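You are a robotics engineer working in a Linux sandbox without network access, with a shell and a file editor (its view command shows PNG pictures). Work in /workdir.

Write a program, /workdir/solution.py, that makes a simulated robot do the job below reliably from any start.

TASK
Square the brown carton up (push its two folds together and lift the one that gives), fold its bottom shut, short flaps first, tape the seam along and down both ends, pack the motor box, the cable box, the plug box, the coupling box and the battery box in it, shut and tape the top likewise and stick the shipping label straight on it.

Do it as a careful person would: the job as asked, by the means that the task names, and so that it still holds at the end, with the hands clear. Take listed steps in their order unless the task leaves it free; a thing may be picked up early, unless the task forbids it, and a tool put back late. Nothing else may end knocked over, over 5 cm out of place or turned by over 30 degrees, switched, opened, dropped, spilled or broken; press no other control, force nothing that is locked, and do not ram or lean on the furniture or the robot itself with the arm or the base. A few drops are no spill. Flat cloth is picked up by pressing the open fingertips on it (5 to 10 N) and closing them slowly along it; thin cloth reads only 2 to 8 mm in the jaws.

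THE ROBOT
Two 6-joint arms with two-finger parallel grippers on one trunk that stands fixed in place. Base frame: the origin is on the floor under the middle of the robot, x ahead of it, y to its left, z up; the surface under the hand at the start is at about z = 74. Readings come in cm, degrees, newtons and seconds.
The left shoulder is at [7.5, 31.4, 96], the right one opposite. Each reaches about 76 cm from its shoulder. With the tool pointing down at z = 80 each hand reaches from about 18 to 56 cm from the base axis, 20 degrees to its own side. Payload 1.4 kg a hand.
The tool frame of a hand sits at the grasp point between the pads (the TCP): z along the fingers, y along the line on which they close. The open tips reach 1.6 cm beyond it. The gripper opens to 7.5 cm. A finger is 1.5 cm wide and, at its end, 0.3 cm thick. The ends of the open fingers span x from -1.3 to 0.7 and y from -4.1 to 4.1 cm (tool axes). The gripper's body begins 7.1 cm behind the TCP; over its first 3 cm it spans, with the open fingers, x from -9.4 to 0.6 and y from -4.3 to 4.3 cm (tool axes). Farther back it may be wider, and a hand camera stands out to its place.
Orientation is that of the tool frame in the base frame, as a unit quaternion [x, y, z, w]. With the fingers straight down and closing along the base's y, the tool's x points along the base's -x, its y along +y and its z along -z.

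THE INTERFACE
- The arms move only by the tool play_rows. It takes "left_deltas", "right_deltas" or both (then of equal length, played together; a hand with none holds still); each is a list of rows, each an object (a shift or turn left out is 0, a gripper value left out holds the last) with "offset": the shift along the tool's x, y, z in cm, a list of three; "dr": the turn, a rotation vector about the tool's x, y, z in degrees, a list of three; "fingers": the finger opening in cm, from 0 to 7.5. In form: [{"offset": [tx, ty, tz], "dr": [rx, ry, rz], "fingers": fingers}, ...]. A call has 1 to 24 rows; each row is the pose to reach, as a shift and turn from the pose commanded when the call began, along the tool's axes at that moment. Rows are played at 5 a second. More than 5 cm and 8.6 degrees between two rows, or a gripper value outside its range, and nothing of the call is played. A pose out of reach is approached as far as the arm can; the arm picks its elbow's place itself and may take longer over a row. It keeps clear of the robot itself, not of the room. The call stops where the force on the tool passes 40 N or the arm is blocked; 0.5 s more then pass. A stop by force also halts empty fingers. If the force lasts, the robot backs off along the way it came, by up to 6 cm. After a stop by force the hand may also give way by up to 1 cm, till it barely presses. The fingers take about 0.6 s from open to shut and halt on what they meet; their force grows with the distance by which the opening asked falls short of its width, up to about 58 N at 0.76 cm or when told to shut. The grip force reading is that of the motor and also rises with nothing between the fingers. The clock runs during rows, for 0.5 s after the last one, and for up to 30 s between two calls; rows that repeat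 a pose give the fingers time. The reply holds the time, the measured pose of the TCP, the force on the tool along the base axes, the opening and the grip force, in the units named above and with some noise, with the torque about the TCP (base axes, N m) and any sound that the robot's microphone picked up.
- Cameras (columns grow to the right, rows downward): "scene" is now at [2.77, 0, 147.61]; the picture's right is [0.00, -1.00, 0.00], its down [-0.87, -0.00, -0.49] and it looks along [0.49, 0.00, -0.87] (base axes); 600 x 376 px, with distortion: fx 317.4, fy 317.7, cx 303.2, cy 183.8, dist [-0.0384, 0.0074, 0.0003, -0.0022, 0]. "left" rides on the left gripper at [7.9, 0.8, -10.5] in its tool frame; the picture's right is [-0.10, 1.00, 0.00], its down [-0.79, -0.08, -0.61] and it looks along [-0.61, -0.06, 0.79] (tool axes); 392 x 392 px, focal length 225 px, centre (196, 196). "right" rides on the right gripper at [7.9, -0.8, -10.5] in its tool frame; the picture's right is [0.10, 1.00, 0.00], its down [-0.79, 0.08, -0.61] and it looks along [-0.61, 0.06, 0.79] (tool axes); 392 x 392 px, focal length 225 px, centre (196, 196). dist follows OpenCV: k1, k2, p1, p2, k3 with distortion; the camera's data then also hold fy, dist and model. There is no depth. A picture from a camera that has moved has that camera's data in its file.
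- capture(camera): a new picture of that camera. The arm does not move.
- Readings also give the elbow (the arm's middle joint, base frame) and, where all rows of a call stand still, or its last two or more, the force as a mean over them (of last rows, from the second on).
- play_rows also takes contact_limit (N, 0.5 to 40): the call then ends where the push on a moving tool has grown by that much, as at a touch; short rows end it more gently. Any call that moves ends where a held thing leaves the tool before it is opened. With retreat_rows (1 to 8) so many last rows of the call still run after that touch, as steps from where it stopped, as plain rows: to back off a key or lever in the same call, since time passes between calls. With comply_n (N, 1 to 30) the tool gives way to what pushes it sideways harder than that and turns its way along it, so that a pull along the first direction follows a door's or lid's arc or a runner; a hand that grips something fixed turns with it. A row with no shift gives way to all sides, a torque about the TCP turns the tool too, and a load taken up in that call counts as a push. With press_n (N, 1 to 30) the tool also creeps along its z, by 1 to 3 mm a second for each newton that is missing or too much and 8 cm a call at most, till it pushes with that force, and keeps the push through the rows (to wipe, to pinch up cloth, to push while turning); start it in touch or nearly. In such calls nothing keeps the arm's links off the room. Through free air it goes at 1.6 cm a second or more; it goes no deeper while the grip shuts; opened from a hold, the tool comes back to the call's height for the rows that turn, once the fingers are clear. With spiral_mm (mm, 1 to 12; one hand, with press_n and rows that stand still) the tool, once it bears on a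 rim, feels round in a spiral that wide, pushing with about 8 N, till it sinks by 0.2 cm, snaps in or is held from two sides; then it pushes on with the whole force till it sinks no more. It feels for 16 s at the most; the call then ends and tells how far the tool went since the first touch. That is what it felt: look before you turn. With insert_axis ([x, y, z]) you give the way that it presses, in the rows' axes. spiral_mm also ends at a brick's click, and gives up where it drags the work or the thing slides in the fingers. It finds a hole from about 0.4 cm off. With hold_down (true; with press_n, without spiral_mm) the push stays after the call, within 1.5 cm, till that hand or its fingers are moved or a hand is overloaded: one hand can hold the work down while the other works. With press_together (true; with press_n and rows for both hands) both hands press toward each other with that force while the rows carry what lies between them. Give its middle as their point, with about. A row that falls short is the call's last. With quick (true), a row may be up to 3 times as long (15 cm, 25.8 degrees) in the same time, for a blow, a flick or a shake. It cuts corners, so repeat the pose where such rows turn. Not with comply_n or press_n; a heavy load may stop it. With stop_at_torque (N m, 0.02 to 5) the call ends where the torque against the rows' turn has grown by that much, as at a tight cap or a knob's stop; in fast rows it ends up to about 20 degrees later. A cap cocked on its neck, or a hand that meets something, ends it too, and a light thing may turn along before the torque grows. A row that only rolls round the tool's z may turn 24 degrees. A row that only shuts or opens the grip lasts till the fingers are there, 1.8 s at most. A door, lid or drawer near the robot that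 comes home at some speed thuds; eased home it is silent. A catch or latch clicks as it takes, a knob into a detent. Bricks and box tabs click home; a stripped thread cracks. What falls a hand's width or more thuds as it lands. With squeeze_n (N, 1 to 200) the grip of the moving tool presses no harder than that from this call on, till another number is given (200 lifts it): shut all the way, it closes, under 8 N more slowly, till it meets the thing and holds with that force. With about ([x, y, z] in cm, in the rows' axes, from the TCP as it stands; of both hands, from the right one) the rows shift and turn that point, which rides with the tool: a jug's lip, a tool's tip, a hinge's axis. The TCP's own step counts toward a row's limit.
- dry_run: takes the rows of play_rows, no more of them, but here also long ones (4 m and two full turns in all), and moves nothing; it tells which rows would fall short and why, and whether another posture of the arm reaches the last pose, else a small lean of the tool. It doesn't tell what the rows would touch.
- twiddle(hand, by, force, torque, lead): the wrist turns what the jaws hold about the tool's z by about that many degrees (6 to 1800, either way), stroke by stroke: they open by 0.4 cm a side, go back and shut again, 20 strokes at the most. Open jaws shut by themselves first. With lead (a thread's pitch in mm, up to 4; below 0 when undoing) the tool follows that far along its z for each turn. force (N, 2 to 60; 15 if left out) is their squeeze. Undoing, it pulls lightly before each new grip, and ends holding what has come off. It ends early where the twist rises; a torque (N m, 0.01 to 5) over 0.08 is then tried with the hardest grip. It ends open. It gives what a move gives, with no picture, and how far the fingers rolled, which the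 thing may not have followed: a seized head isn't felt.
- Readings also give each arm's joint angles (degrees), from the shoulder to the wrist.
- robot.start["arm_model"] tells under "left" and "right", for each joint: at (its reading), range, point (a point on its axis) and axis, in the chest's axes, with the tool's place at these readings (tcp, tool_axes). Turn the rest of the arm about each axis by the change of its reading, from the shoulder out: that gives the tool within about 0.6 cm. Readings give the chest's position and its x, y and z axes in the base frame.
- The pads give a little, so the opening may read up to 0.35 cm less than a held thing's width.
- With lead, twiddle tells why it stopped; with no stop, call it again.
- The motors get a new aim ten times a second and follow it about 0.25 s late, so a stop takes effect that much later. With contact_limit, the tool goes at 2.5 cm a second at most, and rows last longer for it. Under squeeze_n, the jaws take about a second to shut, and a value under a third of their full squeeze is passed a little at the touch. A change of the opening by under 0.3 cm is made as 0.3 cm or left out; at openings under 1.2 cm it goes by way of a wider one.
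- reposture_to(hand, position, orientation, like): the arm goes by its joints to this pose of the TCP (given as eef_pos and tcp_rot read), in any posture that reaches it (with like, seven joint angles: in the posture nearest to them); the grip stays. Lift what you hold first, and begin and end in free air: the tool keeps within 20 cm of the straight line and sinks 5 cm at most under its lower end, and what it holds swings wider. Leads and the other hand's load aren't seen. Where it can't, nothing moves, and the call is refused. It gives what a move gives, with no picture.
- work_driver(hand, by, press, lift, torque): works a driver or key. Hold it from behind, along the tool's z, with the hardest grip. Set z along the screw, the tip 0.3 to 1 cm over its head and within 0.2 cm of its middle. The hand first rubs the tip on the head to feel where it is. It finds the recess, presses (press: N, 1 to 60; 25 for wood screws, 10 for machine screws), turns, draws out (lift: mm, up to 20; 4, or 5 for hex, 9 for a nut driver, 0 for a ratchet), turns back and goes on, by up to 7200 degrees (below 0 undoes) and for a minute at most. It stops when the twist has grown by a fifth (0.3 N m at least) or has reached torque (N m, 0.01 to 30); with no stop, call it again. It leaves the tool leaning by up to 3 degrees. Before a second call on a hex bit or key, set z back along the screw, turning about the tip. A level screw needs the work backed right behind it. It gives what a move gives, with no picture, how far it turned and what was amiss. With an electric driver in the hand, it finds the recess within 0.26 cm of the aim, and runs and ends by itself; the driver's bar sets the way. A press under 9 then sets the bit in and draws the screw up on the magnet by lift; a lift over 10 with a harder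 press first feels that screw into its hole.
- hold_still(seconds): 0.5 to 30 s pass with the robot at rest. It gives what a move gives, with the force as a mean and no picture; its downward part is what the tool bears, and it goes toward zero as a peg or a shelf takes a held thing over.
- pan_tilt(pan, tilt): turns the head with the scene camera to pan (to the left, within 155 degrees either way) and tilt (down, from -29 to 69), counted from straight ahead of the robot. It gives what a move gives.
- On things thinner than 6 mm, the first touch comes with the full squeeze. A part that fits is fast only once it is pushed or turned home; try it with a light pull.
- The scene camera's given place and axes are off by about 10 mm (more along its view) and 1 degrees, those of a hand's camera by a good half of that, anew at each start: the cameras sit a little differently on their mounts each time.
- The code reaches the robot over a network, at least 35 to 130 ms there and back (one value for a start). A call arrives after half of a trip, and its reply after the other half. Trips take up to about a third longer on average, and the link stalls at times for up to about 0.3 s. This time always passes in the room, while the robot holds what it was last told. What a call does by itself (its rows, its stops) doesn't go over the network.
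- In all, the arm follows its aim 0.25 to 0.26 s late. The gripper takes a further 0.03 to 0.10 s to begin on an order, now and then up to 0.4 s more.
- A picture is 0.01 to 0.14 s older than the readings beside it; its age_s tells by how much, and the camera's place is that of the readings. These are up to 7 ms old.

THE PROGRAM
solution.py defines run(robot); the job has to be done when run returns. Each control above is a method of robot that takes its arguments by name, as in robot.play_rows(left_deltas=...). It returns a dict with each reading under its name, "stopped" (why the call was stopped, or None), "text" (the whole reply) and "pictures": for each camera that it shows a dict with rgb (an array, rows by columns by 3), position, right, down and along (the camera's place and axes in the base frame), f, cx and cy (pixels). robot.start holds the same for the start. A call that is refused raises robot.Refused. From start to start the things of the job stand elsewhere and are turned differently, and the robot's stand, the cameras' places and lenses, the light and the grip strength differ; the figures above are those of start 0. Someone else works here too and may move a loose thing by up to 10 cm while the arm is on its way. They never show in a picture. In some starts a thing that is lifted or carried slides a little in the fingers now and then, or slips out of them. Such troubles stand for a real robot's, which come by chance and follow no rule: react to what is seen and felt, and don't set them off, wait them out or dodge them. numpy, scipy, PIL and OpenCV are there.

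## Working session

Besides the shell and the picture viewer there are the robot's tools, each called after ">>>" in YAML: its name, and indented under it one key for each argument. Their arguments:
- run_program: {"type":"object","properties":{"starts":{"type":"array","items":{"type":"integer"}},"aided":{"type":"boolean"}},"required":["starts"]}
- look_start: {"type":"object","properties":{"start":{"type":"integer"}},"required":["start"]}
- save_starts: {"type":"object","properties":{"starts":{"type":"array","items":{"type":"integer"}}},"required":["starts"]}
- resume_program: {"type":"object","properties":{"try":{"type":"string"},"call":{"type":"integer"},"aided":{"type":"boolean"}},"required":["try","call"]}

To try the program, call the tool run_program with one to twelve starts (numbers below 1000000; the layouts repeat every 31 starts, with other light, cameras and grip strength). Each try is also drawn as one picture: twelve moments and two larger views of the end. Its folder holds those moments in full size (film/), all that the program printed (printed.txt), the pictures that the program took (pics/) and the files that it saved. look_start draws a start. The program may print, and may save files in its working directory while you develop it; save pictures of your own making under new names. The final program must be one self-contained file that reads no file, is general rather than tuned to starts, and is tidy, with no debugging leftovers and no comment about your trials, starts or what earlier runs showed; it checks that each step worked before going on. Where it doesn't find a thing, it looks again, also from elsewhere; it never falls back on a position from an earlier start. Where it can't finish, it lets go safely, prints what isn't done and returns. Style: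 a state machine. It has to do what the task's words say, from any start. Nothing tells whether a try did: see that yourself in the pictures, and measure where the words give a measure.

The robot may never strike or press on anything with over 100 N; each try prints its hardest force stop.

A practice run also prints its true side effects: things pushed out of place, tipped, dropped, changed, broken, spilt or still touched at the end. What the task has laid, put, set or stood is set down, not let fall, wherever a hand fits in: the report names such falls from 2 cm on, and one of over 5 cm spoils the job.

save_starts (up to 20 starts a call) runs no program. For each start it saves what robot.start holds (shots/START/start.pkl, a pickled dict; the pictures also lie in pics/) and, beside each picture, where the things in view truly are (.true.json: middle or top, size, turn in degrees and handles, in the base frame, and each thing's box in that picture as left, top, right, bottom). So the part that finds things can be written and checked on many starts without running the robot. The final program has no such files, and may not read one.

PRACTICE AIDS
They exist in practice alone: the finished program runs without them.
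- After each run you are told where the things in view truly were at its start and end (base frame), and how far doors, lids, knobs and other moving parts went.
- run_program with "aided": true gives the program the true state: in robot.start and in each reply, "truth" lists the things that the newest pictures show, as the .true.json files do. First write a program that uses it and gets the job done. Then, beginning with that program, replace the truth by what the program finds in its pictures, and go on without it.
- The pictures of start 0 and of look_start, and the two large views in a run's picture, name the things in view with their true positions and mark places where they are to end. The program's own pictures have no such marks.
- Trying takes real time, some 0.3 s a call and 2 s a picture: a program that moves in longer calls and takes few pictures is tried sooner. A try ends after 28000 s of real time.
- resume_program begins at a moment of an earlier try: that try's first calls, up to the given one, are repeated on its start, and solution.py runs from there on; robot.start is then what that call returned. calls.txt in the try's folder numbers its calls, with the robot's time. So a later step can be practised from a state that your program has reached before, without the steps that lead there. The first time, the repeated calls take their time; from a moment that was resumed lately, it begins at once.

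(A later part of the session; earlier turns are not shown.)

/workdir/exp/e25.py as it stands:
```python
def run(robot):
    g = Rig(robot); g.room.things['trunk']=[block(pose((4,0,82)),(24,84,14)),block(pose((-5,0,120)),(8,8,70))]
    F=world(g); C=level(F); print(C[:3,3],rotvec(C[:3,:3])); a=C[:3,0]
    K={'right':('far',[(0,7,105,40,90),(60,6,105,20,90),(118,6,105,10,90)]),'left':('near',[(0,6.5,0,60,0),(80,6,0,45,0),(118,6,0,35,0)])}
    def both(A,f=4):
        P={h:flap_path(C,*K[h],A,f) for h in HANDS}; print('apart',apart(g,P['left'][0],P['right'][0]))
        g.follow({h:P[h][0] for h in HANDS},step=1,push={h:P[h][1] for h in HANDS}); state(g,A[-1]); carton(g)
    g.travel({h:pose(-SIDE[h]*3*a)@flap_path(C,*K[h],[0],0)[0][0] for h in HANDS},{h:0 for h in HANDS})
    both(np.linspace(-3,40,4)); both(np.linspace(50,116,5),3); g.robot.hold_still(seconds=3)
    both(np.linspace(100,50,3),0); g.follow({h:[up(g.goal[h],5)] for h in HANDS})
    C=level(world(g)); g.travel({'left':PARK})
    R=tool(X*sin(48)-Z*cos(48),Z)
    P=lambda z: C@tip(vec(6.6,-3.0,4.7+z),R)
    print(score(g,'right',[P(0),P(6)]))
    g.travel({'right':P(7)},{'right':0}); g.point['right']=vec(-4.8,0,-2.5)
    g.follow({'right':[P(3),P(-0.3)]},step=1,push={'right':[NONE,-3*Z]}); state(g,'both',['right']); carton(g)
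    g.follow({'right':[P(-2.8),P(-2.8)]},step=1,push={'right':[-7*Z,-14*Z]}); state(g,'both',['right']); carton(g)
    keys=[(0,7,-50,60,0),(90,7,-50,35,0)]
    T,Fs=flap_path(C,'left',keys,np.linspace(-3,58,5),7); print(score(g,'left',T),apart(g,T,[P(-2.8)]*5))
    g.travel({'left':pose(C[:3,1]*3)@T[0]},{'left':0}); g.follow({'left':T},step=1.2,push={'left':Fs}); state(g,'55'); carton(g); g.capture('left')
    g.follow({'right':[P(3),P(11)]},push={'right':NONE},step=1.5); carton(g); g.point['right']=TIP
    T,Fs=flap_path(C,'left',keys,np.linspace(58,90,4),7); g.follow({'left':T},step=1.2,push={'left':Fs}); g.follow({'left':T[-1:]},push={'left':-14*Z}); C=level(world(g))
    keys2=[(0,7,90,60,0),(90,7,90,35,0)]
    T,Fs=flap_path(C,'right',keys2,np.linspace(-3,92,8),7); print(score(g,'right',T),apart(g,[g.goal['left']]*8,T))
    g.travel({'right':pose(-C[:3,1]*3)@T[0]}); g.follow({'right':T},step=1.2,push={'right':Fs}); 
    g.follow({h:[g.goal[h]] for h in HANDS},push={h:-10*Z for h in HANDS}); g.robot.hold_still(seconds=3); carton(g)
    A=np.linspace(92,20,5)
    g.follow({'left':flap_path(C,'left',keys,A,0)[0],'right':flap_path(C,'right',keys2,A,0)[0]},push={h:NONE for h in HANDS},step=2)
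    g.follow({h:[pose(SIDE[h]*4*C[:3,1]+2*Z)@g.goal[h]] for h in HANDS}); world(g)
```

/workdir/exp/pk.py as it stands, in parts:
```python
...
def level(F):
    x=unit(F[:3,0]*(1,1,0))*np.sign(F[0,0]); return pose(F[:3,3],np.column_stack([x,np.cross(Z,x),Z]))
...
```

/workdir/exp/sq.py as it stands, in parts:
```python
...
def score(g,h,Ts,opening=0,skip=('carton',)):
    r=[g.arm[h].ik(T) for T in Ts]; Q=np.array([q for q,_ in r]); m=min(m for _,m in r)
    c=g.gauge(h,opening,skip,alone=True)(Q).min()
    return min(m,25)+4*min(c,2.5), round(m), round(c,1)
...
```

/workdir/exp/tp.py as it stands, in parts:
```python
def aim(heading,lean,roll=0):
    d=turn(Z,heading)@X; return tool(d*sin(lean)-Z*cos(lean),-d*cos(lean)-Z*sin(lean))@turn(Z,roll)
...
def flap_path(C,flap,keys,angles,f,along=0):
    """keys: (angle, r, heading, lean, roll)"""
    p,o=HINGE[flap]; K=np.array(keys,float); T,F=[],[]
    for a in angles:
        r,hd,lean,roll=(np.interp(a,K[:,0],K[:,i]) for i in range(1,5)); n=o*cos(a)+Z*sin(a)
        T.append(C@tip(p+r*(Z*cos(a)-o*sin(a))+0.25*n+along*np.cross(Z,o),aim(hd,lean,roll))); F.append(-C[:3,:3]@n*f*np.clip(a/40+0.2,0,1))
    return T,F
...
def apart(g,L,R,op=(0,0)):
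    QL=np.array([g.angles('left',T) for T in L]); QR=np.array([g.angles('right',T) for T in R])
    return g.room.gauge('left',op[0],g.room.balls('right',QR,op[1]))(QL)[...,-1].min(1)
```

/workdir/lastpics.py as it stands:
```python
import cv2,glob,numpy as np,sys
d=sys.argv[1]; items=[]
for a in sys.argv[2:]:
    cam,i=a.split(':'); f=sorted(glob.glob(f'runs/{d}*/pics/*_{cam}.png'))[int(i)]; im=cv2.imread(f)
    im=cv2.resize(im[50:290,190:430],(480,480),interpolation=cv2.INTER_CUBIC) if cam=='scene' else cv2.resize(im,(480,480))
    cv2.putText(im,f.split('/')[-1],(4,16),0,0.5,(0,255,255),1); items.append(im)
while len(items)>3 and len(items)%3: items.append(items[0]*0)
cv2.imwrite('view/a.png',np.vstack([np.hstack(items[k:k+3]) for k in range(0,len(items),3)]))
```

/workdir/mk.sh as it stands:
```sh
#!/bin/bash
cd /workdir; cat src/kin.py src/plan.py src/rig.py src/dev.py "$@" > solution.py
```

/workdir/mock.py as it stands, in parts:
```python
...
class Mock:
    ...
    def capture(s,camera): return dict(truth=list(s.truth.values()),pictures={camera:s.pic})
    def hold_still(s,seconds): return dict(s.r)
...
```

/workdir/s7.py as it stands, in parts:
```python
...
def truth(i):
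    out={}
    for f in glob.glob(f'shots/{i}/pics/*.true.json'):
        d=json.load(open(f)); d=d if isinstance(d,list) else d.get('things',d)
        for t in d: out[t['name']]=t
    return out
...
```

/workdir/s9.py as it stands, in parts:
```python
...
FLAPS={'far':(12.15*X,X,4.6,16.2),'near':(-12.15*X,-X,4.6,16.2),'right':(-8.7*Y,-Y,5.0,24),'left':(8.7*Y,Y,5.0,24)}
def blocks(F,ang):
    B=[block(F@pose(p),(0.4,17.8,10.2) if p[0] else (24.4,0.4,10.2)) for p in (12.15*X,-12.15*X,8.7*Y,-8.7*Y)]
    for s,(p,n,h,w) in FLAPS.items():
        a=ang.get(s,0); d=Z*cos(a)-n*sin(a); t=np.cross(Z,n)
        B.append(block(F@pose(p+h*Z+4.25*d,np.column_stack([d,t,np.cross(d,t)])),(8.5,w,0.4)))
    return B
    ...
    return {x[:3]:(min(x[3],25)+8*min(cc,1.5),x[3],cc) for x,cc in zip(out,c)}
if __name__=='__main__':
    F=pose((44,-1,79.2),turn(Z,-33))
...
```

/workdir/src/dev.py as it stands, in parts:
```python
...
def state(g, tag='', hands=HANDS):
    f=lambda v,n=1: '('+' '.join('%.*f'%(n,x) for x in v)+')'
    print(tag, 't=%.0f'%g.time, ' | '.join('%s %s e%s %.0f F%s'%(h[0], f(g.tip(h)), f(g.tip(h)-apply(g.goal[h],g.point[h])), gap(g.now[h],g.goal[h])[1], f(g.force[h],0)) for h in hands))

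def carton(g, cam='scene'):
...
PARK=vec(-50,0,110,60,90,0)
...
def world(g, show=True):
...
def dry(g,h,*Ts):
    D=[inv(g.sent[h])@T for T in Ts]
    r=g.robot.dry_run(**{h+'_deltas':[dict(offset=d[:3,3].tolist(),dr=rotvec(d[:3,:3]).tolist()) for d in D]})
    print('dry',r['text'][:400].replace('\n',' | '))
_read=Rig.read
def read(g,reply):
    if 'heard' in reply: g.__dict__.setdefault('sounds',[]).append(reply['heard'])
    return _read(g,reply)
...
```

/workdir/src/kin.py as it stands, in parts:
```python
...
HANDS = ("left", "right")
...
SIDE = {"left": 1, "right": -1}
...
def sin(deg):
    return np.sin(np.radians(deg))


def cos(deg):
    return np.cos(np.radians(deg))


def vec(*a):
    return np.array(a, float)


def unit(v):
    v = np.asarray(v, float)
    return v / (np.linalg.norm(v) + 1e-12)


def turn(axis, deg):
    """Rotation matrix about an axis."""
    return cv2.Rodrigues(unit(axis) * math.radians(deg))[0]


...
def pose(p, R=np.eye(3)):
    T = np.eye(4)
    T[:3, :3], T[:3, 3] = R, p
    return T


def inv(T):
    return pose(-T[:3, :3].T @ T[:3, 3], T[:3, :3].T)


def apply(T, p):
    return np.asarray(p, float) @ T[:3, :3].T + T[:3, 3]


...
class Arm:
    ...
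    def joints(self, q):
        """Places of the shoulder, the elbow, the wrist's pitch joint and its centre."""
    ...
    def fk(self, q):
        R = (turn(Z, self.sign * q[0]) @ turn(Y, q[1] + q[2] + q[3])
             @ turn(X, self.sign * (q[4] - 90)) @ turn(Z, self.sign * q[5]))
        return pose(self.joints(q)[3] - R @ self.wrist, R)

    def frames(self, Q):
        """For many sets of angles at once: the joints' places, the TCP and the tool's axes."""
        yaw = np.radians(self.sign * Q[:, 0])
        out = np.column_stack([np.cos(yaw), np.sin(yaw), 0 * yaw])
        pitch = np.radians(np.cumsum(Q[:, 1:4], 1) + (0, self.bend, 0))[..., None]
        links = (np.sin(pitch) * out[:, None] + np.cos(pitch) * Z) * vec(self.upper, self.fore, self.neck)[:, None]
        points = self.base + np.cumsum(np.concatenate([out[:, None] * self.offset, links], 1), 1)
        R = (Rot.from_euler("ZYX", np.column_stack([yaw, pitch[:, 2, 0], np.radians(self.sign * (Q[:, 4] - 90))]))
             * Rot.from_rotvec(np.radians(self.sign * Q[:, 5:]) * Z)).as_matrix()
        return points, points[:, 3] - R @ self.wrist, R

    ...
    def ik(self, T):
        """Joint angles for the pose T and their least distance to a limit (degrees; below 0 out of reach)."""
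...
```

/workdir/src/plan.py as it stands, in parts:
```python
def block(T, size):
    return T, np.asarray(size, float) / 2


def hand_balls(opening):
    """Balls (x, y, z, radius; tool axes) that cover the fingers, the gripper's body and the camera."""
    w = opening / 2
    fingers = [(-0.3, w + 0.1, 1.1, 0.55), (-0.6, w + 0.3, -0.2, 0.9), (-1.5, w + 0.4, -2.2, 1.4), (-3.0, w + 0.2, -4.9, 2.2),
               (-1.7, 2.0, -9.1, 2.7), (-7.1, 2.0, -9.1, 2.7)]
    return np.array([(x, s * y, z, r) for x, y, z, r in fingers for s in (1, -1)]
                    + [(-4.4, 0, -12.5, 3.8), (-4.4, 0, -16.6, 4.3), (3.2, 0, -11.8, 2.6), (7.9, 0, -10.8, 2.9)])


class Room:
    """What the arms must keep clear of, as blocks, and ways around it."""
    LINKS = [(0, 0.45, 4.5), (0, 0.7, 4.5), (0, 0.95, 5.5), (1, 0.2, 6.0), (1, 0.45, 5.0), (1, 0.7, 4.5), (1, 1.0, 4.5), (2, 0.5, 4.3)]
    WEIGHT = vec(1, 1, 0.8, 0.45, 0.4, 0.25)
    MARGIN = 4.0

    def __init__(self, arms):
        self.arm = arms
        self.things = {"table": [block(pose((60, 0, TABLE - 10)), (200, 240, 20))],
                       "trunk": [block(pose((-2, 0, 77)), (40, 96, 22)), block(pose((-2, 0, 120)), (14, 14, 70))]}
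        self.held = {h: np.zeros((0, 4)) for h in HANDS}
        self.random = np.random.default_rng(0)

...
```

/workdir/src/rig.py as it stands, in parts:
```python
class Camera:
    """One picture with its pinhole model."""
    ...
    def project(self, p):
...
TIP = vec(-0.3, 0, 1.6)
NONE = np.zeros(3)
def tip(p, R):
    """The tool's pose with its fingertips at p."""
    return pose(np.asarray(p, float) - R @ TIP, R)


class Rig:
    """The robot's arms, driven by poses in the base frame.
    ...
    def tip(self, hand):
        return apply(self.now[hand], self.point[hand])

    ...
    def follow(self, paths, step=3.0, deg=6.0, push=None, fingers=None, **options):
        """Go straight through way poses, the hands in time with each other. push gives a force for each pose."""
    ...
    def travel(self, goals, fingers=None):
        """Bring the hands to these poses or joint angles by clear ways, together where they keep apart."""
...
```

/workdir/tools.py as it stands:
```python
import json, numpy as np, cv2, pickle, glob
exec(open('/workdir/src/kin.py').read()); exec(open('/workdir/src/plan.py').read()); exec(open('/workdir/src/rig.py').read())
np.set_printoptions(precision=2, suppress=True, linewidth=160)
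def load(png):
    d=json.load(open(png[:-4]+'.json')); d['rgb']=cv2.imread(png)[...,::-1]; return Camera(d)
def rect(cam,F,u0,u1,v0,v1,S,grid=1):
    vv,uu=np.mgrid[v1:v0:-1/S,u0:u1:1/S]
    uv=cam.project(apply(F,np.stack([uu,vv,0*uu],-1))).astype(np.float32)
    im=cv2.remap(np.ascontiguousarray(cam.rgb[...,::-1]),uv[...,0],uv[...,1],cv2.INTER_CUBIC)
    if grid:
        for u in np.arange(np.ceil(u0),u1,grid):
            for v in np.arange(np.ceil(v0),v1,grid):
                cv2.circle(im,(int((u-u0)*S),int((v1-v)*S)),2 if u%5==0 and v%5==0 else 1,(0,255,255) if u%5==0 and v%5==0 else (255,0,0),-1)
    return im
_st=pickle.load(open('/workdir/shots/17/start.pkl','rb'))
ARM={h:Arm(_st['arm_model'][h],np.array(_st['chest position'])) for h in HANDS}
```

```bash
cd /workdir && sed -i "s/(90,7,-50,35,0)/(90,7,-50,45,0)/; s/(90,7,90,35,0)/(90,7,90,42,0)/" exp/e25.py && ./mk.sh exp/sq.py exp/pk.py exp/tp.py exp/e25.py && python3 mock.py 051 | grep -v front | tail -2
```

```text
55 t=588 l (42.7 1.6 81.5) e(-3.7 0.2 -6.6) 9 F(4 3 1) | r (40.8 -5.3 73.9) e(-2.6 -1.5 -6.6) 12 F(-10 5 -1)
(35.0, 33, np.float64(4.7)) [10.54  9.09  7.51  6.11  4.91  3.37  1.89  1.06]
```

>>> resume_program:
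  try: "runs/051_start48"
  call: 345
  aided: true

```text
start 48: the program ran to its end; ended at 628 s after 35 calls; force stops 0; side effects: pk carton back is still touched; pk carton left top is still touched; pk carton right top is still touched; cable box was let fall 3 cm into its place; picture: runs/053_start48/film.png
truly, at the start (base frame, cm): brown carton middle [39.0, 8.5, 74.2], turned -90.0 degrees; motor box middle [26.4, 36.3, 76.1], turned -177.0 degrees; brown carton inside top [34.5, 8.5, 82.8], turned -90.0 degrees; cable box middle [61.4, 12.4, 75.8], turned 146.0 degrees; plug box middle [38.8, 33.5, 75.6], turned -85.0 degrees; coupling box middle [60.5, 40.1, 76.0], turned -95.0 degrees; battery box middle [65.4, 28.4, 75.3], turned -27.0 degrees; shipping label middle [64.5, -33.0, 81.5], turned -90.0 degrees; brown carton back bottom flap middle [29.6, -8.5, 75.2], turned to 0.0 degrees (shut 90.0, open 0.0); brown carton front bottom flap middle [29.6, 8.5, 74.2], turned to 0.0 degrees (shut 90.0, open 0.0); brown carton left bottom flap middle [30.0, 12.0, 74.9], turned to 0.0 degrees (shut 90.0, open 0.0); brown carton back wall middle [39.0, -8.5, 75.2], turned to 178.0 degrees (shut 90.0, open 0.0); brown carton left wall middle [39.0, 12.0, 74.9], turned to 2.0 degrees (shut 90.0, open 0.0); brown carton left top flap middle [48.0, 12.0, 74.9], turned to 0.0 degrees (shut 90.0, open 0.0); brown carton back top flap middle [48.4, -8.5, 75.2], turned to 0.0 degrees (shut 90.0, open 0.0); brown carton front top flap middle [48.4, 8.5, 74.2], turned to 0.0 degrees (shut 90.0, open 0.0)
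truly, at the end (base frame, cm): brown carton middle [38.1, -10.2, 79.2], turned 145.0 degrees; motor box middle [41.1, 2.6, 76.8], turned 142.0 degrees; plug box middle [49.5, -3.9, 76.3], turned -33.0 degrees; coupling box middle [45.6, -8.7, 76.7], turned -35.0 degrees; shipping label middle [64.5, -33.0, 81.5], turned -90.0 degrees; brown carton left top flap middle [49.7, -7.9, 81.7], turned to 120.4 degrees (shut 90.0, open 0.0); brown carton back top flap middle [47.4, 4.0, 88.6], turned to 5.4 degrees (shut 90.0, open 0.0); brown carton back wall middle [47.6, 4.3, 79.2], turned to 92.3 degrees (shut 90.0, open 0.0); brown carton left wall middle [52.8, -10.0, 79.2], turned to 87.7 degrees (shut 90.0, open 0.0); brown carton left bottom flap middle [49.2, -7.6, 74.5], turned to 89.7 degrees (shut 90.0, open 0.0); brown carton front bottom flap middle [40.6, -6.7, 74.2], turned to 90.0 degrees (shut 90.0, open 0.0); brown carton front top flap middle [38.1, -10.3, 88.6], turned to -1.4 degrees (shut 90.0, open 0.0); brown carton back bottom flap middle [45.1, 0.8, 74.2], turned to 90.0 degrees (shut 90.0, open 0.0); brown carton right top flap middle [35.9, 2.1, 81.5], turned to 123.8 degrees (shut 90.0, open 0.0); brown carton right bottom flap middle [36.5, 1.7, 74.5], turned to 89.7 degrees (shut 90.0, open 0.0); brown carton right wall middle [32.9, 4.1, 79.2], turned to 87.7 degrees (shut 90.0, open 0.0)
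truly, parts that move: brown carton back bottom flap turns from 90 (shut) to 0 (open) degrees: 0 at the start, 0 to 90 on the way, 90 at the end; brown carton front bottom flap turns from 90 (shut) to 0 (open) degrees: 0 at the start, 0 to 90 on the way, 90 at the end; brown carton left bottom flap turns from 90 (shut) to 0 (open) degrees: 0 at the start, 0 to 89.7 on the way, 89.7 at the end; brown carton back wall turns from 90 (shut) to 0 (open) degrees: 178 at the start, 92.3 to 178 on the way, 92.3 at the end; brown carton left wall turns from 90 (shut) to 0 (open) degrees: 2 at the start, 2 to 87.7 on the way, 87.7 at the end; brown carton left top flap turns from 90 (shut) to 0 (open) degrees: 0 at the start, -1.4 to 120.4 on the way, 120.4 at the end; brown carton back top flap turns from 90 (shut) to 0 (open) degrees: 0 at the start, 0 to 15.9 on the way, 5.4 at the end; brown carton front top flap turns from 90 (shut) to 0 (open) degrees: 0 at the start, -1.5 to 0 on the way, -1.4 at the end
37.1 3.5 86.8) e(-1.0 -0.2 -1.9) 3 F(-11 6 4) | r (52.7 -5.8 88.9) e(1.0 -0.0 0.2) 2 F(-6 -5 0)
     front [39.9, -8.2, 79.2] yaw 145.0 tilt 90; bw=92 lw=88 rw=88 bbf=90 fbf=90 lbf=90 btf=1 ftf=-2 ltf=38 rtf=53
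apart [7.8  5.03 3.12 1.82 1.43]
116.0 t=567 l (40.0 1.8 80.5) e(0.5 -0.9 -0.8) 2 F(-4 2 4) | r (51.7 -4.9 82.4) e(1.3 -0.0 1.1) 3 F(-10 -4 4)
     front [39.9, -8.2, 79.2] yaw 145.0 tilt 90; in [44.9, -1.1, 74.8] 145.0; bw=92 rw=88 fbf=90 btf=0 ftf=-1 ltf=112 rtf=124
apart [1.8  3.97 7.8 ]
50.0 t=573 l (39.2 2.9 87.3) e(0.5 -0.3 -0.5) 1 F(5 -4 -2) | r (51.3 -5.5 87.1) e(0.2 -0.0 -0.8) 1 F(12 5 2)
     front [39.9, -8.2, 79.2] yaw 145.0 tilt 90; bw=92 lw=88 rw=88 fbf=90 lbf=90 btf=0 ftf=-1 ltf=65 rtf=72
     front [39.9, -8.2, 79.2] yaw 145.0 tilt 90; lw=88 rw=88 fbf=90 lbf=90 btf=0 ftf=-1 ltf=65 rtf=72
(np.float64(28.15634916370928), 18, np.float64(3.9))
both t=589 r (43.4 -3.6 83.1) e(0.1 0.1 0.1) 1 F(1 0 6)
     front [39.9, -8.2, 79.2] yaw 145.0 tilt 90; bw=92 rw=88 btf=0 ftf=-1 ltf=97 rtf=110
both t=591 r (43.4 -3.7 80.7) e(0.1 0.0 0.2) 1 F(-1 -2 19)
     front [39.9, -8.2, 79.2] yaw 145.0 tilt 90; bw=92 rw=88 btf=0 ftf=-1 ltf=114 rtf=124
(35.0, 32, np.float64(8.9)) [8.27 6.55 4.76 2.99 1.46]
   ! None ['left hand out of reach, approached as far as the arm can']
55 t=599 l (50.2 4.3 87.4) e(0.0 0.0 0.0) 0 F(7 10 8) | r (43.4 -3.7 80.7) e(0.1 0.0 0.2) 1 F(-1 -2 20)
     front [39.9, -8.2, 79.2] yaw 145.0 tilt 90; bw=92 rw=88 btf=16 ftf=-1 ltf=115 rtf=124
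   ! None ['right hand out of reach, approached as far as the arm can']
     front [39.9, -8.2, 79.2] yaw 145.0 tilt 90; bw=92 rw=88 btf=16 ftf=-1 ltf=115 rtf=124
   ! None ['left hand out of reach, approached as far as the arm can']
   ! None ['left hand out of reach, approached as far as the arm can']
     front [39.9, -8.2, 79.2] yaw 145.0 tilt 90; bw=92 rw=88 btf=16 ftf=-1 ltf=115 rtf=124
(35.0, 33, np.float64(4.7)) [16.34 14.68 13.06 11.6   9.89  8.31  7.19  6.72]
   ! None ['right hand out of reach, approached as far as the arm can']
   ! None ['right hand out of reach, approached as far as the arm can']
   ! None ['left hand out of reach, approached as far as the arm can']
     front [39.9, -8.2, 79.2] yaw 145.0 tilt 90; bw=92 rw=88 btf=16 ftf=-1 ltf=115 rtf=124
   ! None ['left hand out of reach, approached as far as the arm can', 'right hand out of reach, approached as far as the arm can']
     front [38.1, -10.2, 79.2] yaw 145.0 tilt 90; bw=92 rw=88 lbf=90 btf=5 ftf=-1 ltf=120 rtf=124
```

```bash
cd /workdir && cat runs/053*/calls.txt | tail -36 | tr '\n' ';'; ls runs/053*/pics; python3 lastpics.py 053 scene:-6 scene:-5 left:-1
```

```text
345 555.8 s play_rows;346 555.9 s capture;347 561.8 s play_rows;348 564.2 s play_rows;349 564.2 s capture;350 567.0 s play_rows;351 567.1 s capture;352 570.7 s hold_still;353 572.9 s play_rows;354 572.9 s capture;355 573.9 s play_rows;356 574.0 s capture;357 578.6 s play_rows;358 584.5 s play_rows;359 586.6 s play_rows;360 588.8 s play_rows;361 588.9 s capture;362 590.7 s play_rows;363 590.7 s capture;364 596.2 s play_rows;365 599.0 s play_rows;366 599.0 s capture;367 599.1 s capture;368 599.9 s play_rows;369 600.0 s capture;370 600.8 s play_rows;371 601.5 s play_rows;372 601.6 s capture;373 620.6 s play_rows;374 621.5 s play_rows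;375 622.3 s play_rows;376 625.8 s hold_still;377 625.9 s capture;378 626.8 s play_rows;379 627.9 s play_rows;380 627.9 s capture;407_scene.json
407_scene.png
410_scene.json
410_scene.png
412_scene.json
412_scene.png
415_scene.json
415_scene.png
417_scene.json
417_scene.png
422_scene.json
422_scene.png
424_scene.json
424_scene.png
427_scene.json
427_scene.png
428_left.json
428_left.png
430_scene.json
430_scene.png
433_scene.json
433_scene.png
438_scene.json
438_scene.png
441_scene.json
441_scene.png
```

View /workdir/view/a.png

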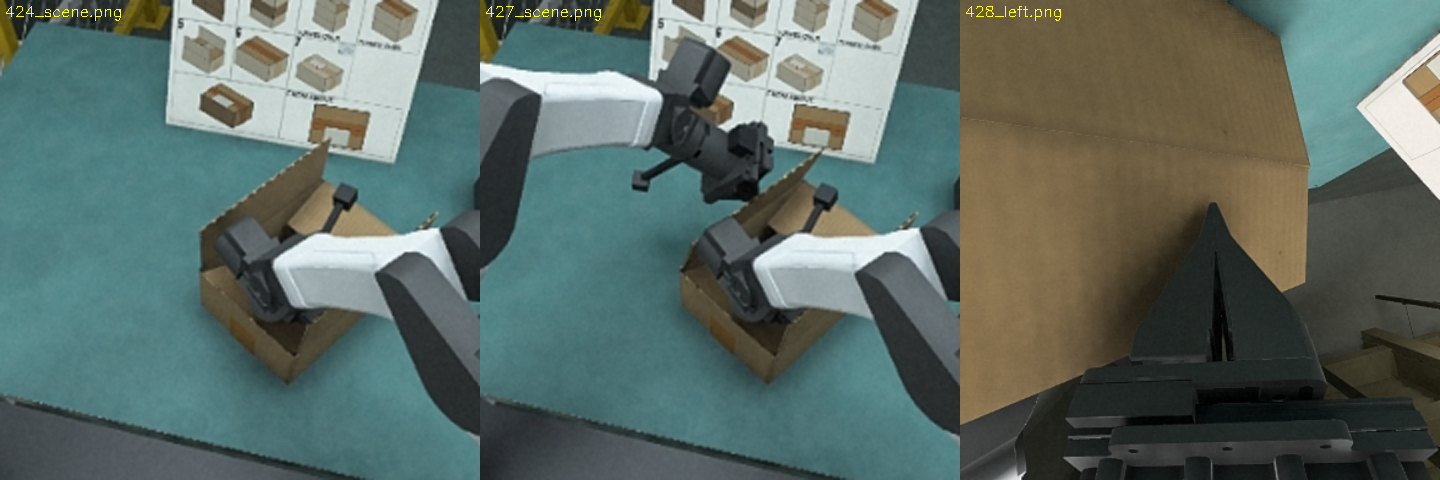

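```bash
cd /workdir && cat > /tmp/g.py <<'E'
exec(open('/workdir/tools.py').read())
out=[]
for n in ('g1_5','g0_0'):
    d,T=pickle.load(open('runs/051_start48/%s.pkl'%n,'rb'))
    cam=Camera.__new__(Camera); cam.__dict__.update(d)
    arm=ARM['left']; q=arm.ik(T)[0]; J=arm.joints(q); print(q,arm.wrist,arm.neck,arm.upper,arm.fore)
    R=turn(Z,arm.sign*q[0])@turn(Y,q[1]+q[2]+q[3])
    S=4; im=cv2.resize(np.clip(cam.rgb[90:300,60:400,::-1].astype(float)**0.7*6,0,255).astype(np.uint8),None,fx=S*0.6,fy=S*0.6,interpolation=cv2.INTER_CUBIC); S*=0.6
    P=lambda p: tuple(((cam.project(p)+0.5-(60,90))*S).astype(int))
    for k in range(-8,9,2):
        cv2.circle(im,P(J[3]+k*R[:,0]),3,(0,0,255) if k>0 else (0,255,255),-1); cv2.circle(im,P(J[2]+k*R[:,1]),3,(0,255,0),-1)
    for k in range(0,20,2): cv2.circle(im,P(J[3]+k*T[:3,2]),2,(255,0,0),-1)
    for k in range(0,20,2): cv2.circle(im,P(J[2]+k*unit(J[1]-J[2])),2,(255,0,255),-1)
    out.append(im)
cv2.imwrite('view/a.png',np.hstack(out))
E
python3 /tmp/g.py
```

```text
[ 47.   -22.8  147.99 -52.77  72.75  62.34] [ -4.4   -0.   -16.63] 7.3976139342 26.40359445227108 25.217186599618923
[ 57.02 -20.88 150.78 -60.64  92.22 -30.92] [ -4.4   -0.   -16.63] 7.3976139342 26.40359445227108 25.217186599618923
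```

View /workdir/view/a.png

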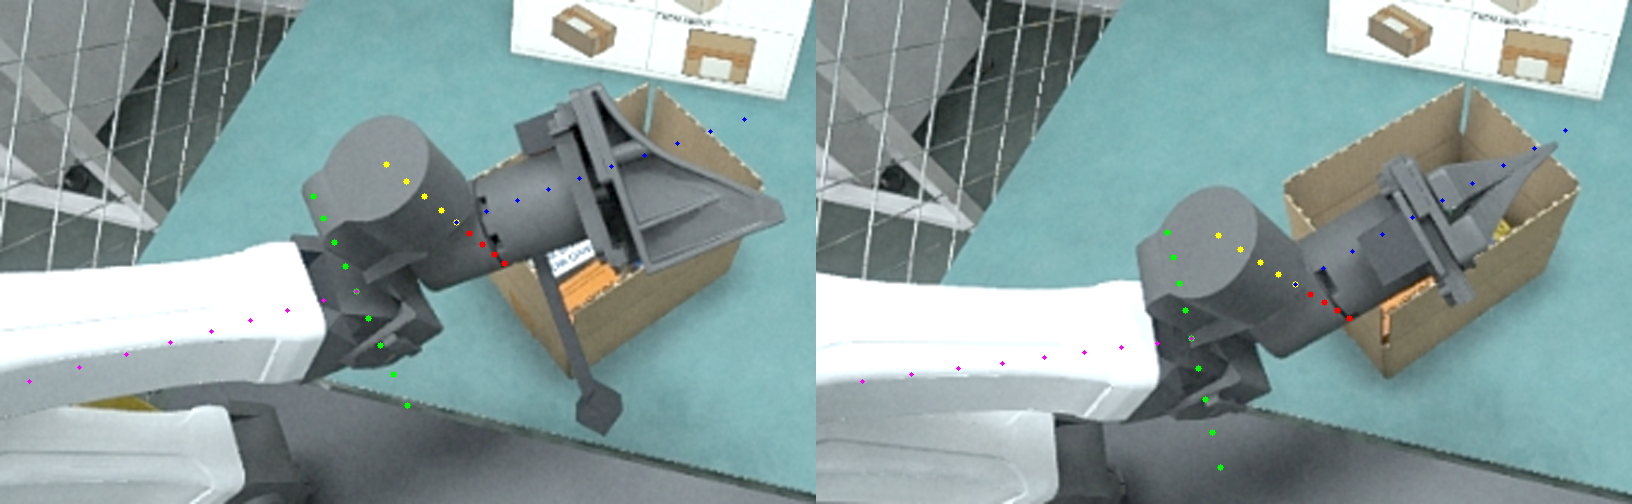

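```bash
cd /workdir
cat > s10.py <<'E'
exec(open('/workdir/s9.py').read().split("if __name__")[0])
def hull(P,n=400,rng=np.random.default_rng(0)):
    from scipy.spatial import ConvexHull
    P=np.array(P,float); H=ConvexHull(P); tri=P[H.simplices]; a=np.linalg.norm(np.cross(tri[:,1]-tri[:,0],tri[:,2]-tri[:,0]),axis=1)
    i=rng.choice(len(tri),n,p=a/a.sum()); w=rng.dirichlet((0.4,0.4,0.4),n); return np.vstack([P,(tri[i]*w[...,None]).sum(1)])
def cyl(c,ax,r,l0,l1):
    u=unit(np.cross(ax,vec(0.3,0.5,0.8))); v=np.cross(ax,u)
    return np.array([c+ax*l+r*(u*cos(a)+v*sin(a)) for l in np.arange(l0,l1+0.1,1) for a in range(0,360,30)])
def cloud(h,op):
    w=op/2; P=[]
    for s in (1,-1): P.append(hull([(x,s*y,1.6) for x in (-1,0.6) for y in (w,w+0.3)]+[(x,s*y,z) for x in (-9.4,0.6) for y in (w,w+2.6) for z in (-7.1,-6)],120))
    P.append(hull(list(itertools.product((-9.4,0.6),(-4.3,4.3),(-9.3,-7.1))),120)); P.append(cyl(vec(-4.4,0,0),Z,2.9,-19.5,-9.5))
    P.append(np.linspace((-1.5,0,-13),(7,0.8*SIDE[h],-12),10)); P.append(hull([vec(8.3,0.8*SIDE[h],-11.5)+vec(*d) for d in itertools.product((-1.5,1.5),repeat=3)],20))
    return np.vstack(P)
MOT=cyl(NONE,-X,2.9,0,9)
def points(h,q,cl):
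    arm=ARM[h]; T=arm.fk(q); J=arm.joints(q); R=turn(Z,arm.sign*q[0])@turn(Y,q[1]+q[2]+q[3])
    return np.vstack([apply(T,cl),J[3]+MOT@R.T,cyl(J[2],R[:,1],3.3,-4.5,4.5)])
def dist(P,B):
    T,half=B; d=np.abs(apply(inv(T),P))-half; return (np.linalg.norm(np.maximum(d,0),axis=-1)+np.minimum(d.max(-1),0)).min()
def held(P,s,shift=0):
    """angle to which points (carton frame) hold the short flap at end s"""
    u=12.15-s*(P[:,0]+shift); v=P[:,2]-4.7; ok=(np.hypot(u,v)<8.4)&(u>0)&(np.abs(P[:,1])<7.5)
    return np.degrees(np.arctan2(u[ok],v[ok])).max() if ok.any() else 0
def rate(h,F,T,op,cl,show=False):
    q,m=ARM[h].ik(F@T)
    if m<0: return m-50
    P=apply(inv(F),points(h,q,cl)); mine,other=('right','left') if h=='right' else ('left','right')
    a=min(held(P,s,d) for s in (1,-1) for d in (-0.8,0.8)); top=max(held(P,s) for s in (1,-1))
    c1=min(dist(P,blocks(np.eye(4),{other:k})[4+list(FLAPS).index(other)]) for k in (0,15,30,45,58)); B=blocks(np.eye(4),{})
    c2=min(dist(P,b) for b in B[:4]+[B[4+list(FLAPS).index(mine)]]); low=P[:,2].min()+0.1
    if show: print(h,'margin %.0f held %.0f..%.0f fold clear %.1f other clear %.1f low %.1f'%(m,a,top,c1,c2,low),q.round(),'tip',apply(T,TIP),'z',T[:3,2],'x',T[:3,0],op)
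    return min(m/8,(a-92)/4,(124-top)/2,c1,c2+0.7,low*2)
if __name__=='__main__':
    from scipy.optimize import minimize
    rng=np.random.default_rng(0)
    for F in (pose((44,-1,79.2),turn(Z,-33)),pose((39,8,79.2),turn(Z,-33))):
      for h,hd,roll,op in (('right',0,180,0),('right',170,180,0),('left',0,90,7.5),('left',0,-90,7.5),('left',0,0,0)):
        cl=cloud(h,op); mk=lambda p: tip(p[:3],aim(*(p[3:]*6)))
        best=(-99,)
        for k in range(3):
            p0=vec(6.5*cos(hd)*(0.5 if op else 1),3*SIDE[h],2.5,hd/6,(35 if op else 46)/6,roll/6)+rng.normal(0,0.7*k,6)
            r=minimize(lambda p:-rate(h,F,mk(p),op,cl),p0,method='Nelder-Mead',options=dict(maxfev=350,initial_simplex=np.vstack([p0,p0+1.5*np.eye(6)])))
            if -r.fun>best[0]: best=(-r.fun,r.x)
        print('%.2f'%best[0],best[1][3:]*6,end=' '); rate(h,F,mk(best[1]),op,cl,True)
E
time python3 s10.py
```

```text
1.04 [  0.65  39.37 180.5 ] right margin 13 held 97..107 fold clear 1.0 other clear 0.3 low 3.2 [  45.   42.   95.   32.  128. -105.] tip [ 7.24 -3.78  3.53] z [ 0.63  0.01 -0.77] x [ 0.77 -0.    0.63] 0
0.70 [164.76  36.61 181.38] right margin 21 held 98..106 fold clear 0.7 other clear 0.0 low 2.9 [25. 56. 69. 67. 55. 71.] tip [-5.65 -2.16  3.18] z [-0.58  0.16 -0.8 ] x [-0.77  0.23  0.6 ] 0
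-0.05 [-10.96  33.77 100.79] left margin 10 held 92..98 fold clear -0.0 other clear -0.2 low 0.4 [  35.   38.  100.    9.   85. -108.] tip [5.74 5.48 2.57] z [ 0.55 -0.11 -0.83] x [0.34 0.93 0.1 ] 7.5
0.14 [-11.87  33.57 -89.83] left margin 43 held 93..95 fold clear 0.1 other clear -0.2 low 0.1 [27. 39. 97. 11. 80. 75.] tip [3.82 3.73 2.24] z [ 0.54 -0.11 -0.83] x [-0.21 -0.98 -0.  ] 7.5
1.28 [16.23 44.12 11.47] left margin 69 held 116..121 fold clear 1.3 other clear 0.6 low 0.8 [ 37.  42.  94.   1. 104.   4.] tip [6.17 5.35 1.36] z [ 0.67  0.19 -0.72] x [-0.73 -0.01 -0.68] 0
1.02 [ 11.95  33.97 189.96] right margin 24 held 97..111 fold clear 1.0 other clear 0.3 low 2.4 [ 57.  48.  83.  41. 123. -94.] tip [ 6.35 -2.64  2.72] z [ 0.55  0.12 -0.83] x [ 0.83 -0.    0.55] 0
0.57 [157.84  41.36 186.43] right margin 16 held 99..103 fold clear 1.9 other clear -0.1 low 3.5 [ 39.  48.  85.  44.  49. 102.] tip [-6.97 -1.97  3.89] z [-0.61  0.25 -0.75] x [-0.65  0.39  0.66] 0
-0.13 [ -4.08  32.94 101.61] left margin 11 held 96..104 fold clear -0.1 other clear 0.5 low -0.0 [  31.   21.  129.   -3.   86. -107.] tip [4.21 5.15 2.13] z [ 0.54 -0.04 -0.84] x [0.24 0.97 0.11] 7.5
0.55 [   6.09   29.09 -102.97] left margin 22 held 95..107 fold clear 0.6 other clear -0.1 low 0.4 [ 19.  20. 128.   4.  86.  96.] tip [1.95 5.61 2.27] z [ 0.48  0.05 -0.87] x [ 0.3  -0.95  0.11] 7.5
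1.18 [-3.   48.17  9.38] left margin 46 held 100..104 fold clear 1.2 other clear 0.5 low 3.3 [ 29.  19. 129. -16.  84. -14.] tip [5.37 3.2  3.92] z [ 0.74 -0.04 -0.67] x [-0.65  0.2  -0.74] 0
real	0m42.590s
user	0m42.604s
sys	0m0.112s
```

```bash
cd /workdir && python3 - <<'E'
s=open('src/plan.py').read()
s=s.replace("+ [(-4.4, 0, -12.5, 3.8), (-4.4, 0, -16.6, 4.3), (3.2, 0, -11.8, 2.6), (7.9, 0, -10.8, 2.9)])","+ [(-4.4, 0, -12.5, 3.3), (-4.4, 0, -16.6, 3.8), (3.2, 0, -12.3, 1.8), (8.1, 0, -11.2, 2.7)])")
s=s.replace("(2, 0.5, 4.3)]","(2, 0.5, 3.5),\n             (3, 0.5, 3.3), (3, 1.0, 3.7)]")
s=s.replace("block(pose((-2, 0, 77)), (40, 96, 22)), block(pose((-2, 0, 120)), (14, 14, 70))","block(pose((4, 0, 82)), (26, 86, 14)), block(pose((-5, 0, 120)), (10, 10, 70))")
open('src/plan.py','w').write(s)
s=open('src/kin.py').read()
s=s.replace("""        R = (Rot.from_euler("ZYX\"""","""        motor = points[:, 3] + 6.8 * (np.sin(pitch[:, 2]) * Z - np.cos(pitch[:, 2]) * out)
        R = (Rot.from_euler("ZYX\"""").replace("return points, points[:, 3] - R @ self.wrist, R","return np.concatenate([points, motor[:, None]], 1), points[:, 3] - R @ self.wrist, R")
s=s.replace("the joints' places, the TCP","the places of the joints and of the wrist's motor, the TCP")
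open('src/kin.py','w').write(s)
E
cat > exp/e26.py <<'E'
def run(robot):
    g = Rig(robot); g.room.things['trunk']=Room(g.arm).things['trunk']
    C=level(world(g)); a=C[:3,0]
    P=lambda z,lean: C@tip(vec(6.9,-3.4,4.7+z),aim(3,lean,180))
    print(score(g,'right',[P(-2.5,34),P(6,45)]))
    g.travel({'right':P(7,44)},{'right':0}); g.point['right']=vec(-2,0,0)
    g.follow({'right':[P(3,44),P(-1,40)]},step=1,push={'right':[NONE,-3*Z]}); state(g,'both',['right']); carton(g)
    g.follow({'right':[P(-2.4,34),P(-2.4,34)]},step=1,push={'right':[-6*Z,-13*Z+2*a]}); state(g,'both',['right']); carton(g)
    keys=[(0,7.3,-50,60,0),(90,7,-50,45,0)]
    T,Fs=flap_path(C,'left',keys,np.linspace(-3,58,5),6,-7); print(score(g,'left',T),apart(g,T,[P(-2.4,34)]*5))
    g.travel({'left':pose(C[:3,1]*3)@T[0]},{'left':0}); ok=g.follow({'left':T},step=1.2,push={'left':Fs}); state(g,'55'); carton(g); g.capture('left')
    if not ok: return
    g.follow({'right':[P(3,34),P(9,34)]},push={'right':NONE},step=1.5); carton(g); g.point['right']=TIP
    T2,Fs=flap_path(C,'left',keys,np.linspace(58,90,4),7,-7); g.follow({'left':T2[:2]},step=1.2,push={'left':Fs[:2]})
    g.travel({'right':PARK})
    T3,_=flap_path(C,'left',keys,[88],7,4)
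    g.follow({'left':T2[2:]},step=1.2,push={'left':Fs[2:]}); g.follow({'left':T3},step=1.2); g.follow({'left':T3},push={'left':-14*Z}); C=level(world(g))
    keys2=[(0,7,90,60,0),(90,7,90,45,0)]
    T,Fs=flap_path(C,'right',keys2,np.linspace(-3,92,8),6,3); print(score(g,'right',T),apart(g,[g.goal['left']]*8,T))
    g.travel({'right':pose(-C[:3,1]*3)@T[0]}); ok=g.follow({'right':T},step=1.2,push={'right':Fs}); carton(g)
    if not ok: return
    g.follow({h:[g.goal[h]] for h in HANDS},push={h:-10*Z for h in HANDS}); g.robot.hold_still(seconds=3); carton(g)
    A=np.linspace(92,20,5)
    g.follow({'left':flap_path(C,'left',keys,A,0,4)[0],'right':flap_path(C,'right',keys2,A,0,3)[0]},push={h:NONE for h in HANDS},step=2)
    g.follow({h:[pose(SIDE[h]*4*C[:3,1]+2*Z)@g.goal[h]] for h in HANDS}); world(g)
E
./mk.sh exp/sq.py exp/pk.py exp/tp.py exp/e26.py && python3 mock.py 051 | grep -v front
```

```text
(np.float64(17.057110885245056), 12, np.float64(1.4))
both t=558 r (46.2 -6.7 79.9) e(-0.2 -0.2 -3.2) 5 F(-10 5 -1)
both t=560 r (44.0 -7.7 75.8) e(-2.4 -1.3 -6.1) 13 F(-10 5 -1)
(35.0, 34, np.float64(8.9)) [7.11 5.36 3.72 2.32 1.36]
55 t=568 l (48.6 -2.9 80.9) e(-3.3 -0.2 -7.2) 8 F(4 3 1) | r (44.0 -7.7 75.8) e(-2.4 -1.3 -6.1) 13 F(-10 5 -1)
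(35.0, 37, np.float64(4.0)) [13.3  11.94 10.68  9.63  8.23  6.92  5.98  5.53]
```

>>> resume_program:
  try: "runs/053_start48"
  call: 357
  aided: true

```text
start 48: the program crashed; ended at 601 s after 14 calls; force stops 0; side effects: pk carton left top is still touched; pk carton back top is still touched; cable box was let fall 3 cm into its place; picture: runs/054_start48/film.png
truly, at the start (base frame, cm): brown carton middle [39.0, 8.5, 74.2], turned -90.0 degrees; motor box middle [26.4, 36.3, 76.1], turned -177.0 degrees; brown carton inside top [34.5, 8.5, 82.8], turned -90.0 degrees; cable box middle [61.4, 12.4, 75.8], turned 146.0 degrees; plug box middle [38.8, 33.5, 75.6], turned -85.0 degrees; coupling box middle [60.5, 40.1, 76.0], turned -95.0 degrees; battery box middle [65.4, 28.4, 75.3], turned -27.0 degrees; shipping label middle [64.5, -33.0, 81.5], turned -90.0 degrees; brown carton back bottom flap middle [29.6, -8.5, 75.2], turned to 0.0 degrees (shut 90.0, open 0.0); brown carton front bottom flap middle [29.6, 8.5, 74.2], turned to 0.0 degrees (shut 90.0, open 0.0); brown carton left bottom flap middle [30.0, 12.0, 74.9], turned to 0.0 degrees (shut 90.0, open 0.0); brown carton back wall middle [39.0, -8.5, 75.2], turned to 178.0 degrees (shut 90.0, open 0.0); brown carton left wall middle [39.0, 12.0, 74.9], turned to 2.0 degrees (shut 90.0, open 0.0); brown carton left top flap middle [48.0, 12.0, 74.9], turned to 0.0 degrees (shut 90.0, open 0.0); brown carton back top flap middle [48.4, -8.5, 75.2], turned to 0.0 degrees (shut 90.0, open 0.0); brown carton front top flap middle [48.4, 8.5, 74.2], turned to 0.0 degrees (shut 90.0, open 0.0)
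truly, at the end (base frame, cm): brown carton middle [37.4, -9.3, 79.2], turned 137.0 degrees; motor box middle [42.1, 3.0, 76.8], turned 134.0 degrees; coupling box middle [45.1, -8.9, 76.7], turned -42.0 degrees; shipping label middle [64.5, -33.0, 81.5], turned -90.0 degrees; brown carton left top flap middle [48.8, -8.3, 84.5], turned to 82.8 degrees (shut 90.0, open 0.0); brown carton back top flap middle [48.3, 3.3, 88.6], turned to 9.9 degrees (shut 90.0, open 0.0); brown carton left wall middle [52.0, -11.1, 79.2], turned to 87.7 degrees (shut 90.0, open 0.0); brown carton back wall middle [48.8, 3.8, 79.2], turned to 92.3 degrees (shut 90.0, open 0.0); brown carton front top flap middle [37.3, -9.4, 88.6], turned to -1.4 degrees (shut 90.0, open 0.0); brown carton right top flap middle [37.5, 2.7, 84.1], turned to 87.9 degrees (shut 90.0, open 0.0); brown carton front bottom flap middle [40.4, -6.2, 74.2], turned to 90.0 degrees (shut 90.0, open 0.0); brown carton back bottom flap middle [45.8, 0.6, 74.2], turned to 90.0 degrees (shut 90.0, open 0.0); brown carton right bottom flap middle [37.5, 2.7, 74.5], turned to 89.7 degrees (shut 90.0, open 0.0); brown carton right wall middle [34.2, 5.6, 79.2], turned to 87.7 degrees (shut 90.0, open 0.0); carton leaflet middle [83.9, 8.0, 87.3], turned -90.0 degrees; red tape gun middle [37.9, -39.6, 76.9], turned 55.0 degrees
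truly, parts that move: brown carton back bottom flap turns from 90 (shut) to 0 (open) degrees: 0 at the start, 0 to 90 on the way, 90 at the end; brown carton front bottom flap turns from 90 (shut) to 0 (open) degrees: 0 at the start, 0 to 90 on the way, 90 at the end; brown carton left bottom flap turns from 90 (shut) to 0 (open) degrees: 0 at the start, 0 to 89.7 on the way, 89.7 at the end; brown carton back wall turns from 90 (shut) to 0 (open) degrees: 178 at the start, 92.3 to 178 on the way, 92.3 at the end; brown carton left wall turns from 90 (shut) to 0 (open) degrees: 2 at the start, 2 to 87.7 on the way, 87.7 at the end; brown carton left top flap turns from 90 (shut) to 0 (open) degrees: 0 at the start, -1.4 to 126.2 on the way, 82.8 at the end; brown carton back top flap turns from 90 (shut) to 0 (open) degrees: 0 at the start, 0 to 12.6 on the way, 9.9 at the end; brown carton front top flap turns from 90 (shut) to 0 (open) degrees: 0 at the start, -1.5 to 0 on the way, -1.4 at the end
     front [39.9, -8.2, 79.2] yaw 145.0 tilt 90; bw=92 lw=88 rw=88 bbf=90 fbf=90 lbf=90 btf=0 ftf=-1 ltf=65 rtf=72
(np.float64(17.46387450810254), 12, np.float64(1.5))
both t=589 r (46.5 -6.4 83.2) e(0.2 0.1 0.1) 1 F(-0 1 6)
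     front [39.9, -8.2, 79.2] yaw 145.0 tilt 90; bw=92 rw=88 btf=0 ftf=-1 ltf=101 rtf=103
both t=590 r (46.5 -6.5 81.6) e(0.1 -0.0 -0.3) 1 F(-5 -2 14)
     front [39.9, -8.2, 79.2] yaw 145.0 tilt 90; bw=92 rw=88 btf=0 ftf=-1 ltf=115 rtf=107
(35.0, 34, np.float64(8.9)) [7.11 5.36 3.72 2.32 1.36]
55 t=599 l (56.1 0.4 86.7) e(4.1 3.1 -1.4) 8 F(2 11 8) | r (46.2 -6.6 80.1) e(-0.2 -0.1 -1.8) 3 F(-1 0 9)
     front [39.9, -8.2, 79.2] yaw 145.0 tilt 90; bw=92 rw=88 btf=12 ftf=-1 ltf=126 rtf=116
   ! None ['right hand out of reach, approached as far as the arm can']
     front [37.5, -9.3, 79.2] yaw 137.0 tilt 90; bw=92 rw=88 fbf=90 btf=10 ftf=-1 ltf=83 rtf=88
   ! None ['left hand out of reach, approached as far as the arm can']
Traceback (most recent call last):
  File "solution.py", line 833, in run
    g.travel({'right':PARK})
    ~~~~~~~~^^^^^^^^^^^^^^^^
  File "solution.py", line 418, in travel
    rows[h] = self.pace(h, self.room.way(h, self.angles(h, self.goal[h]), q, gaps))
                           ~~~~~~~~~~~~~^^^^^^^^^^^^^^^^^^^^^^^^^^^^^^^^^^^^^^^^^^
  File "solution.py", line 221, in way
    raise Trouble("no clear way for the %s arm" % hand)
<run_path>.Trouble: no clear way for the right arm
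```

```bash
cd /workdir && python3 lastpics.py 054 scene:2 scene:3 left:-1; cat runs/054*/calls.txt | tail -15 | tr '\n' ';'
```

```text
357 578.6 s play_rows;358 578.7 s capture;359 584.7 s play_rows;360 586.6 s play_rows;361 588.8 s play_rows;362 588.9 s capture;363 590.5 s play_rows;364 590.5 s capture;365 596.0 s play_rows;366 598.7 s play_rows;367 598.8 s capture;368 598.9 s capture;369 600.5 s play_rows;370 600.5 s capture;371 601.3 s play_rows;
```

View /workdir/view/a.png

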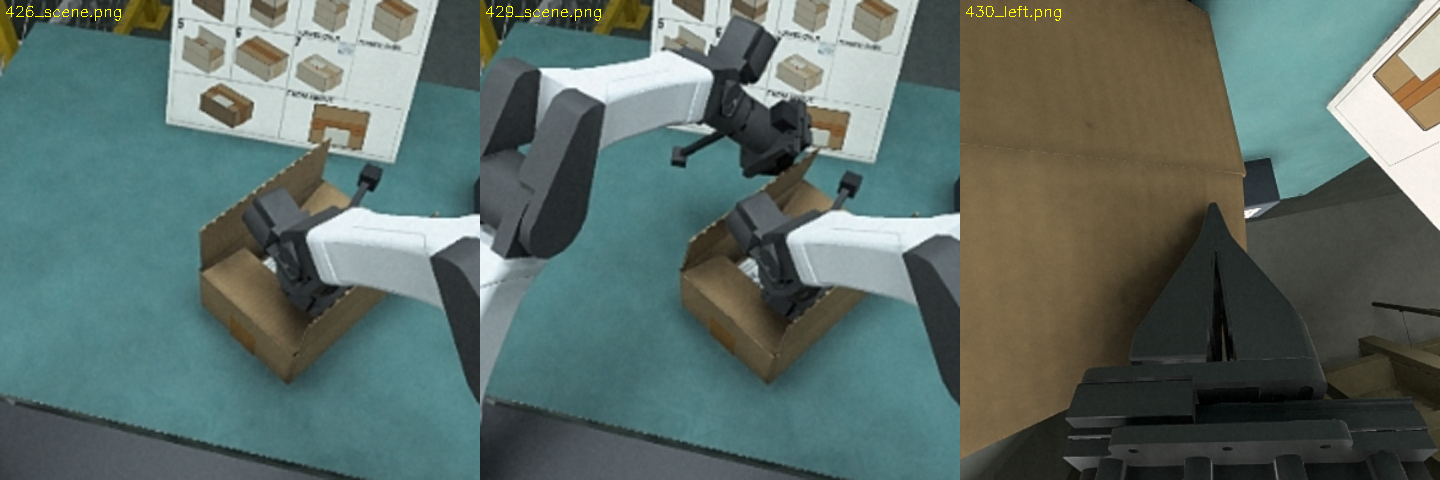

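```bash
cd /workdir && cat > exp/e27.py <<'E'
def run(robot):
    g = Rig(robot); h='left'
    C=level(world(g)); n=C[:3,1]
    keys=[(0,7.3,-50,60,0),(90,7,-50,45,0)]
    a=0
    for f in (0,2,4,6,8,10,12,12,12,12):
        T,_=flap_path(C,'left',keys,[a],6,-7)
        g.follow({h:T},step=1.2,push={h:-(n*cos(a)+Z*sin(a))*f}); g.capture('scene'); t=g.truth['brown carton back top flap']
        p=apply(inv(C),g.tip(h))-(0,8.7,4.9)
        print(f,'cmd',a,'flap',t['now'],'tip r %.1f ang %.0f'%(np.hypot(p[1],p[2]),math.degrees(math.atan2(-p[1],p[2]))),'F',g.force[h]@C[:3,:3],t['pivot']); a=t['now']
        if a>55: break
    P=lambda z,lean: C@tip(vec(6.9,-3.4,4.7+z),aim(3,lean,180))
    dry(g,'right',P(0,34),P(3,34),P(6,34),P(9,34))
    dry(g,'left',*[pose(-n*k)@g.now['left'] for k in range(1,9)])
    print(apart(g,[pose(-n*k)@g.now['left'] for k in range(1,9)],[g.now['right']]*8),apart(g,[pose(-n*k)@g.now['left'] for k in range(1,9)],[g.sent['right']]*8))
E
sed -i "s/r\['text'\]\[:400\]/r['text'][:700]/" src/dev.py; ./mk.sh exp/sq.py exp/pk.py exp/tp.py exp/e27.py
```

```text
(no output)
```

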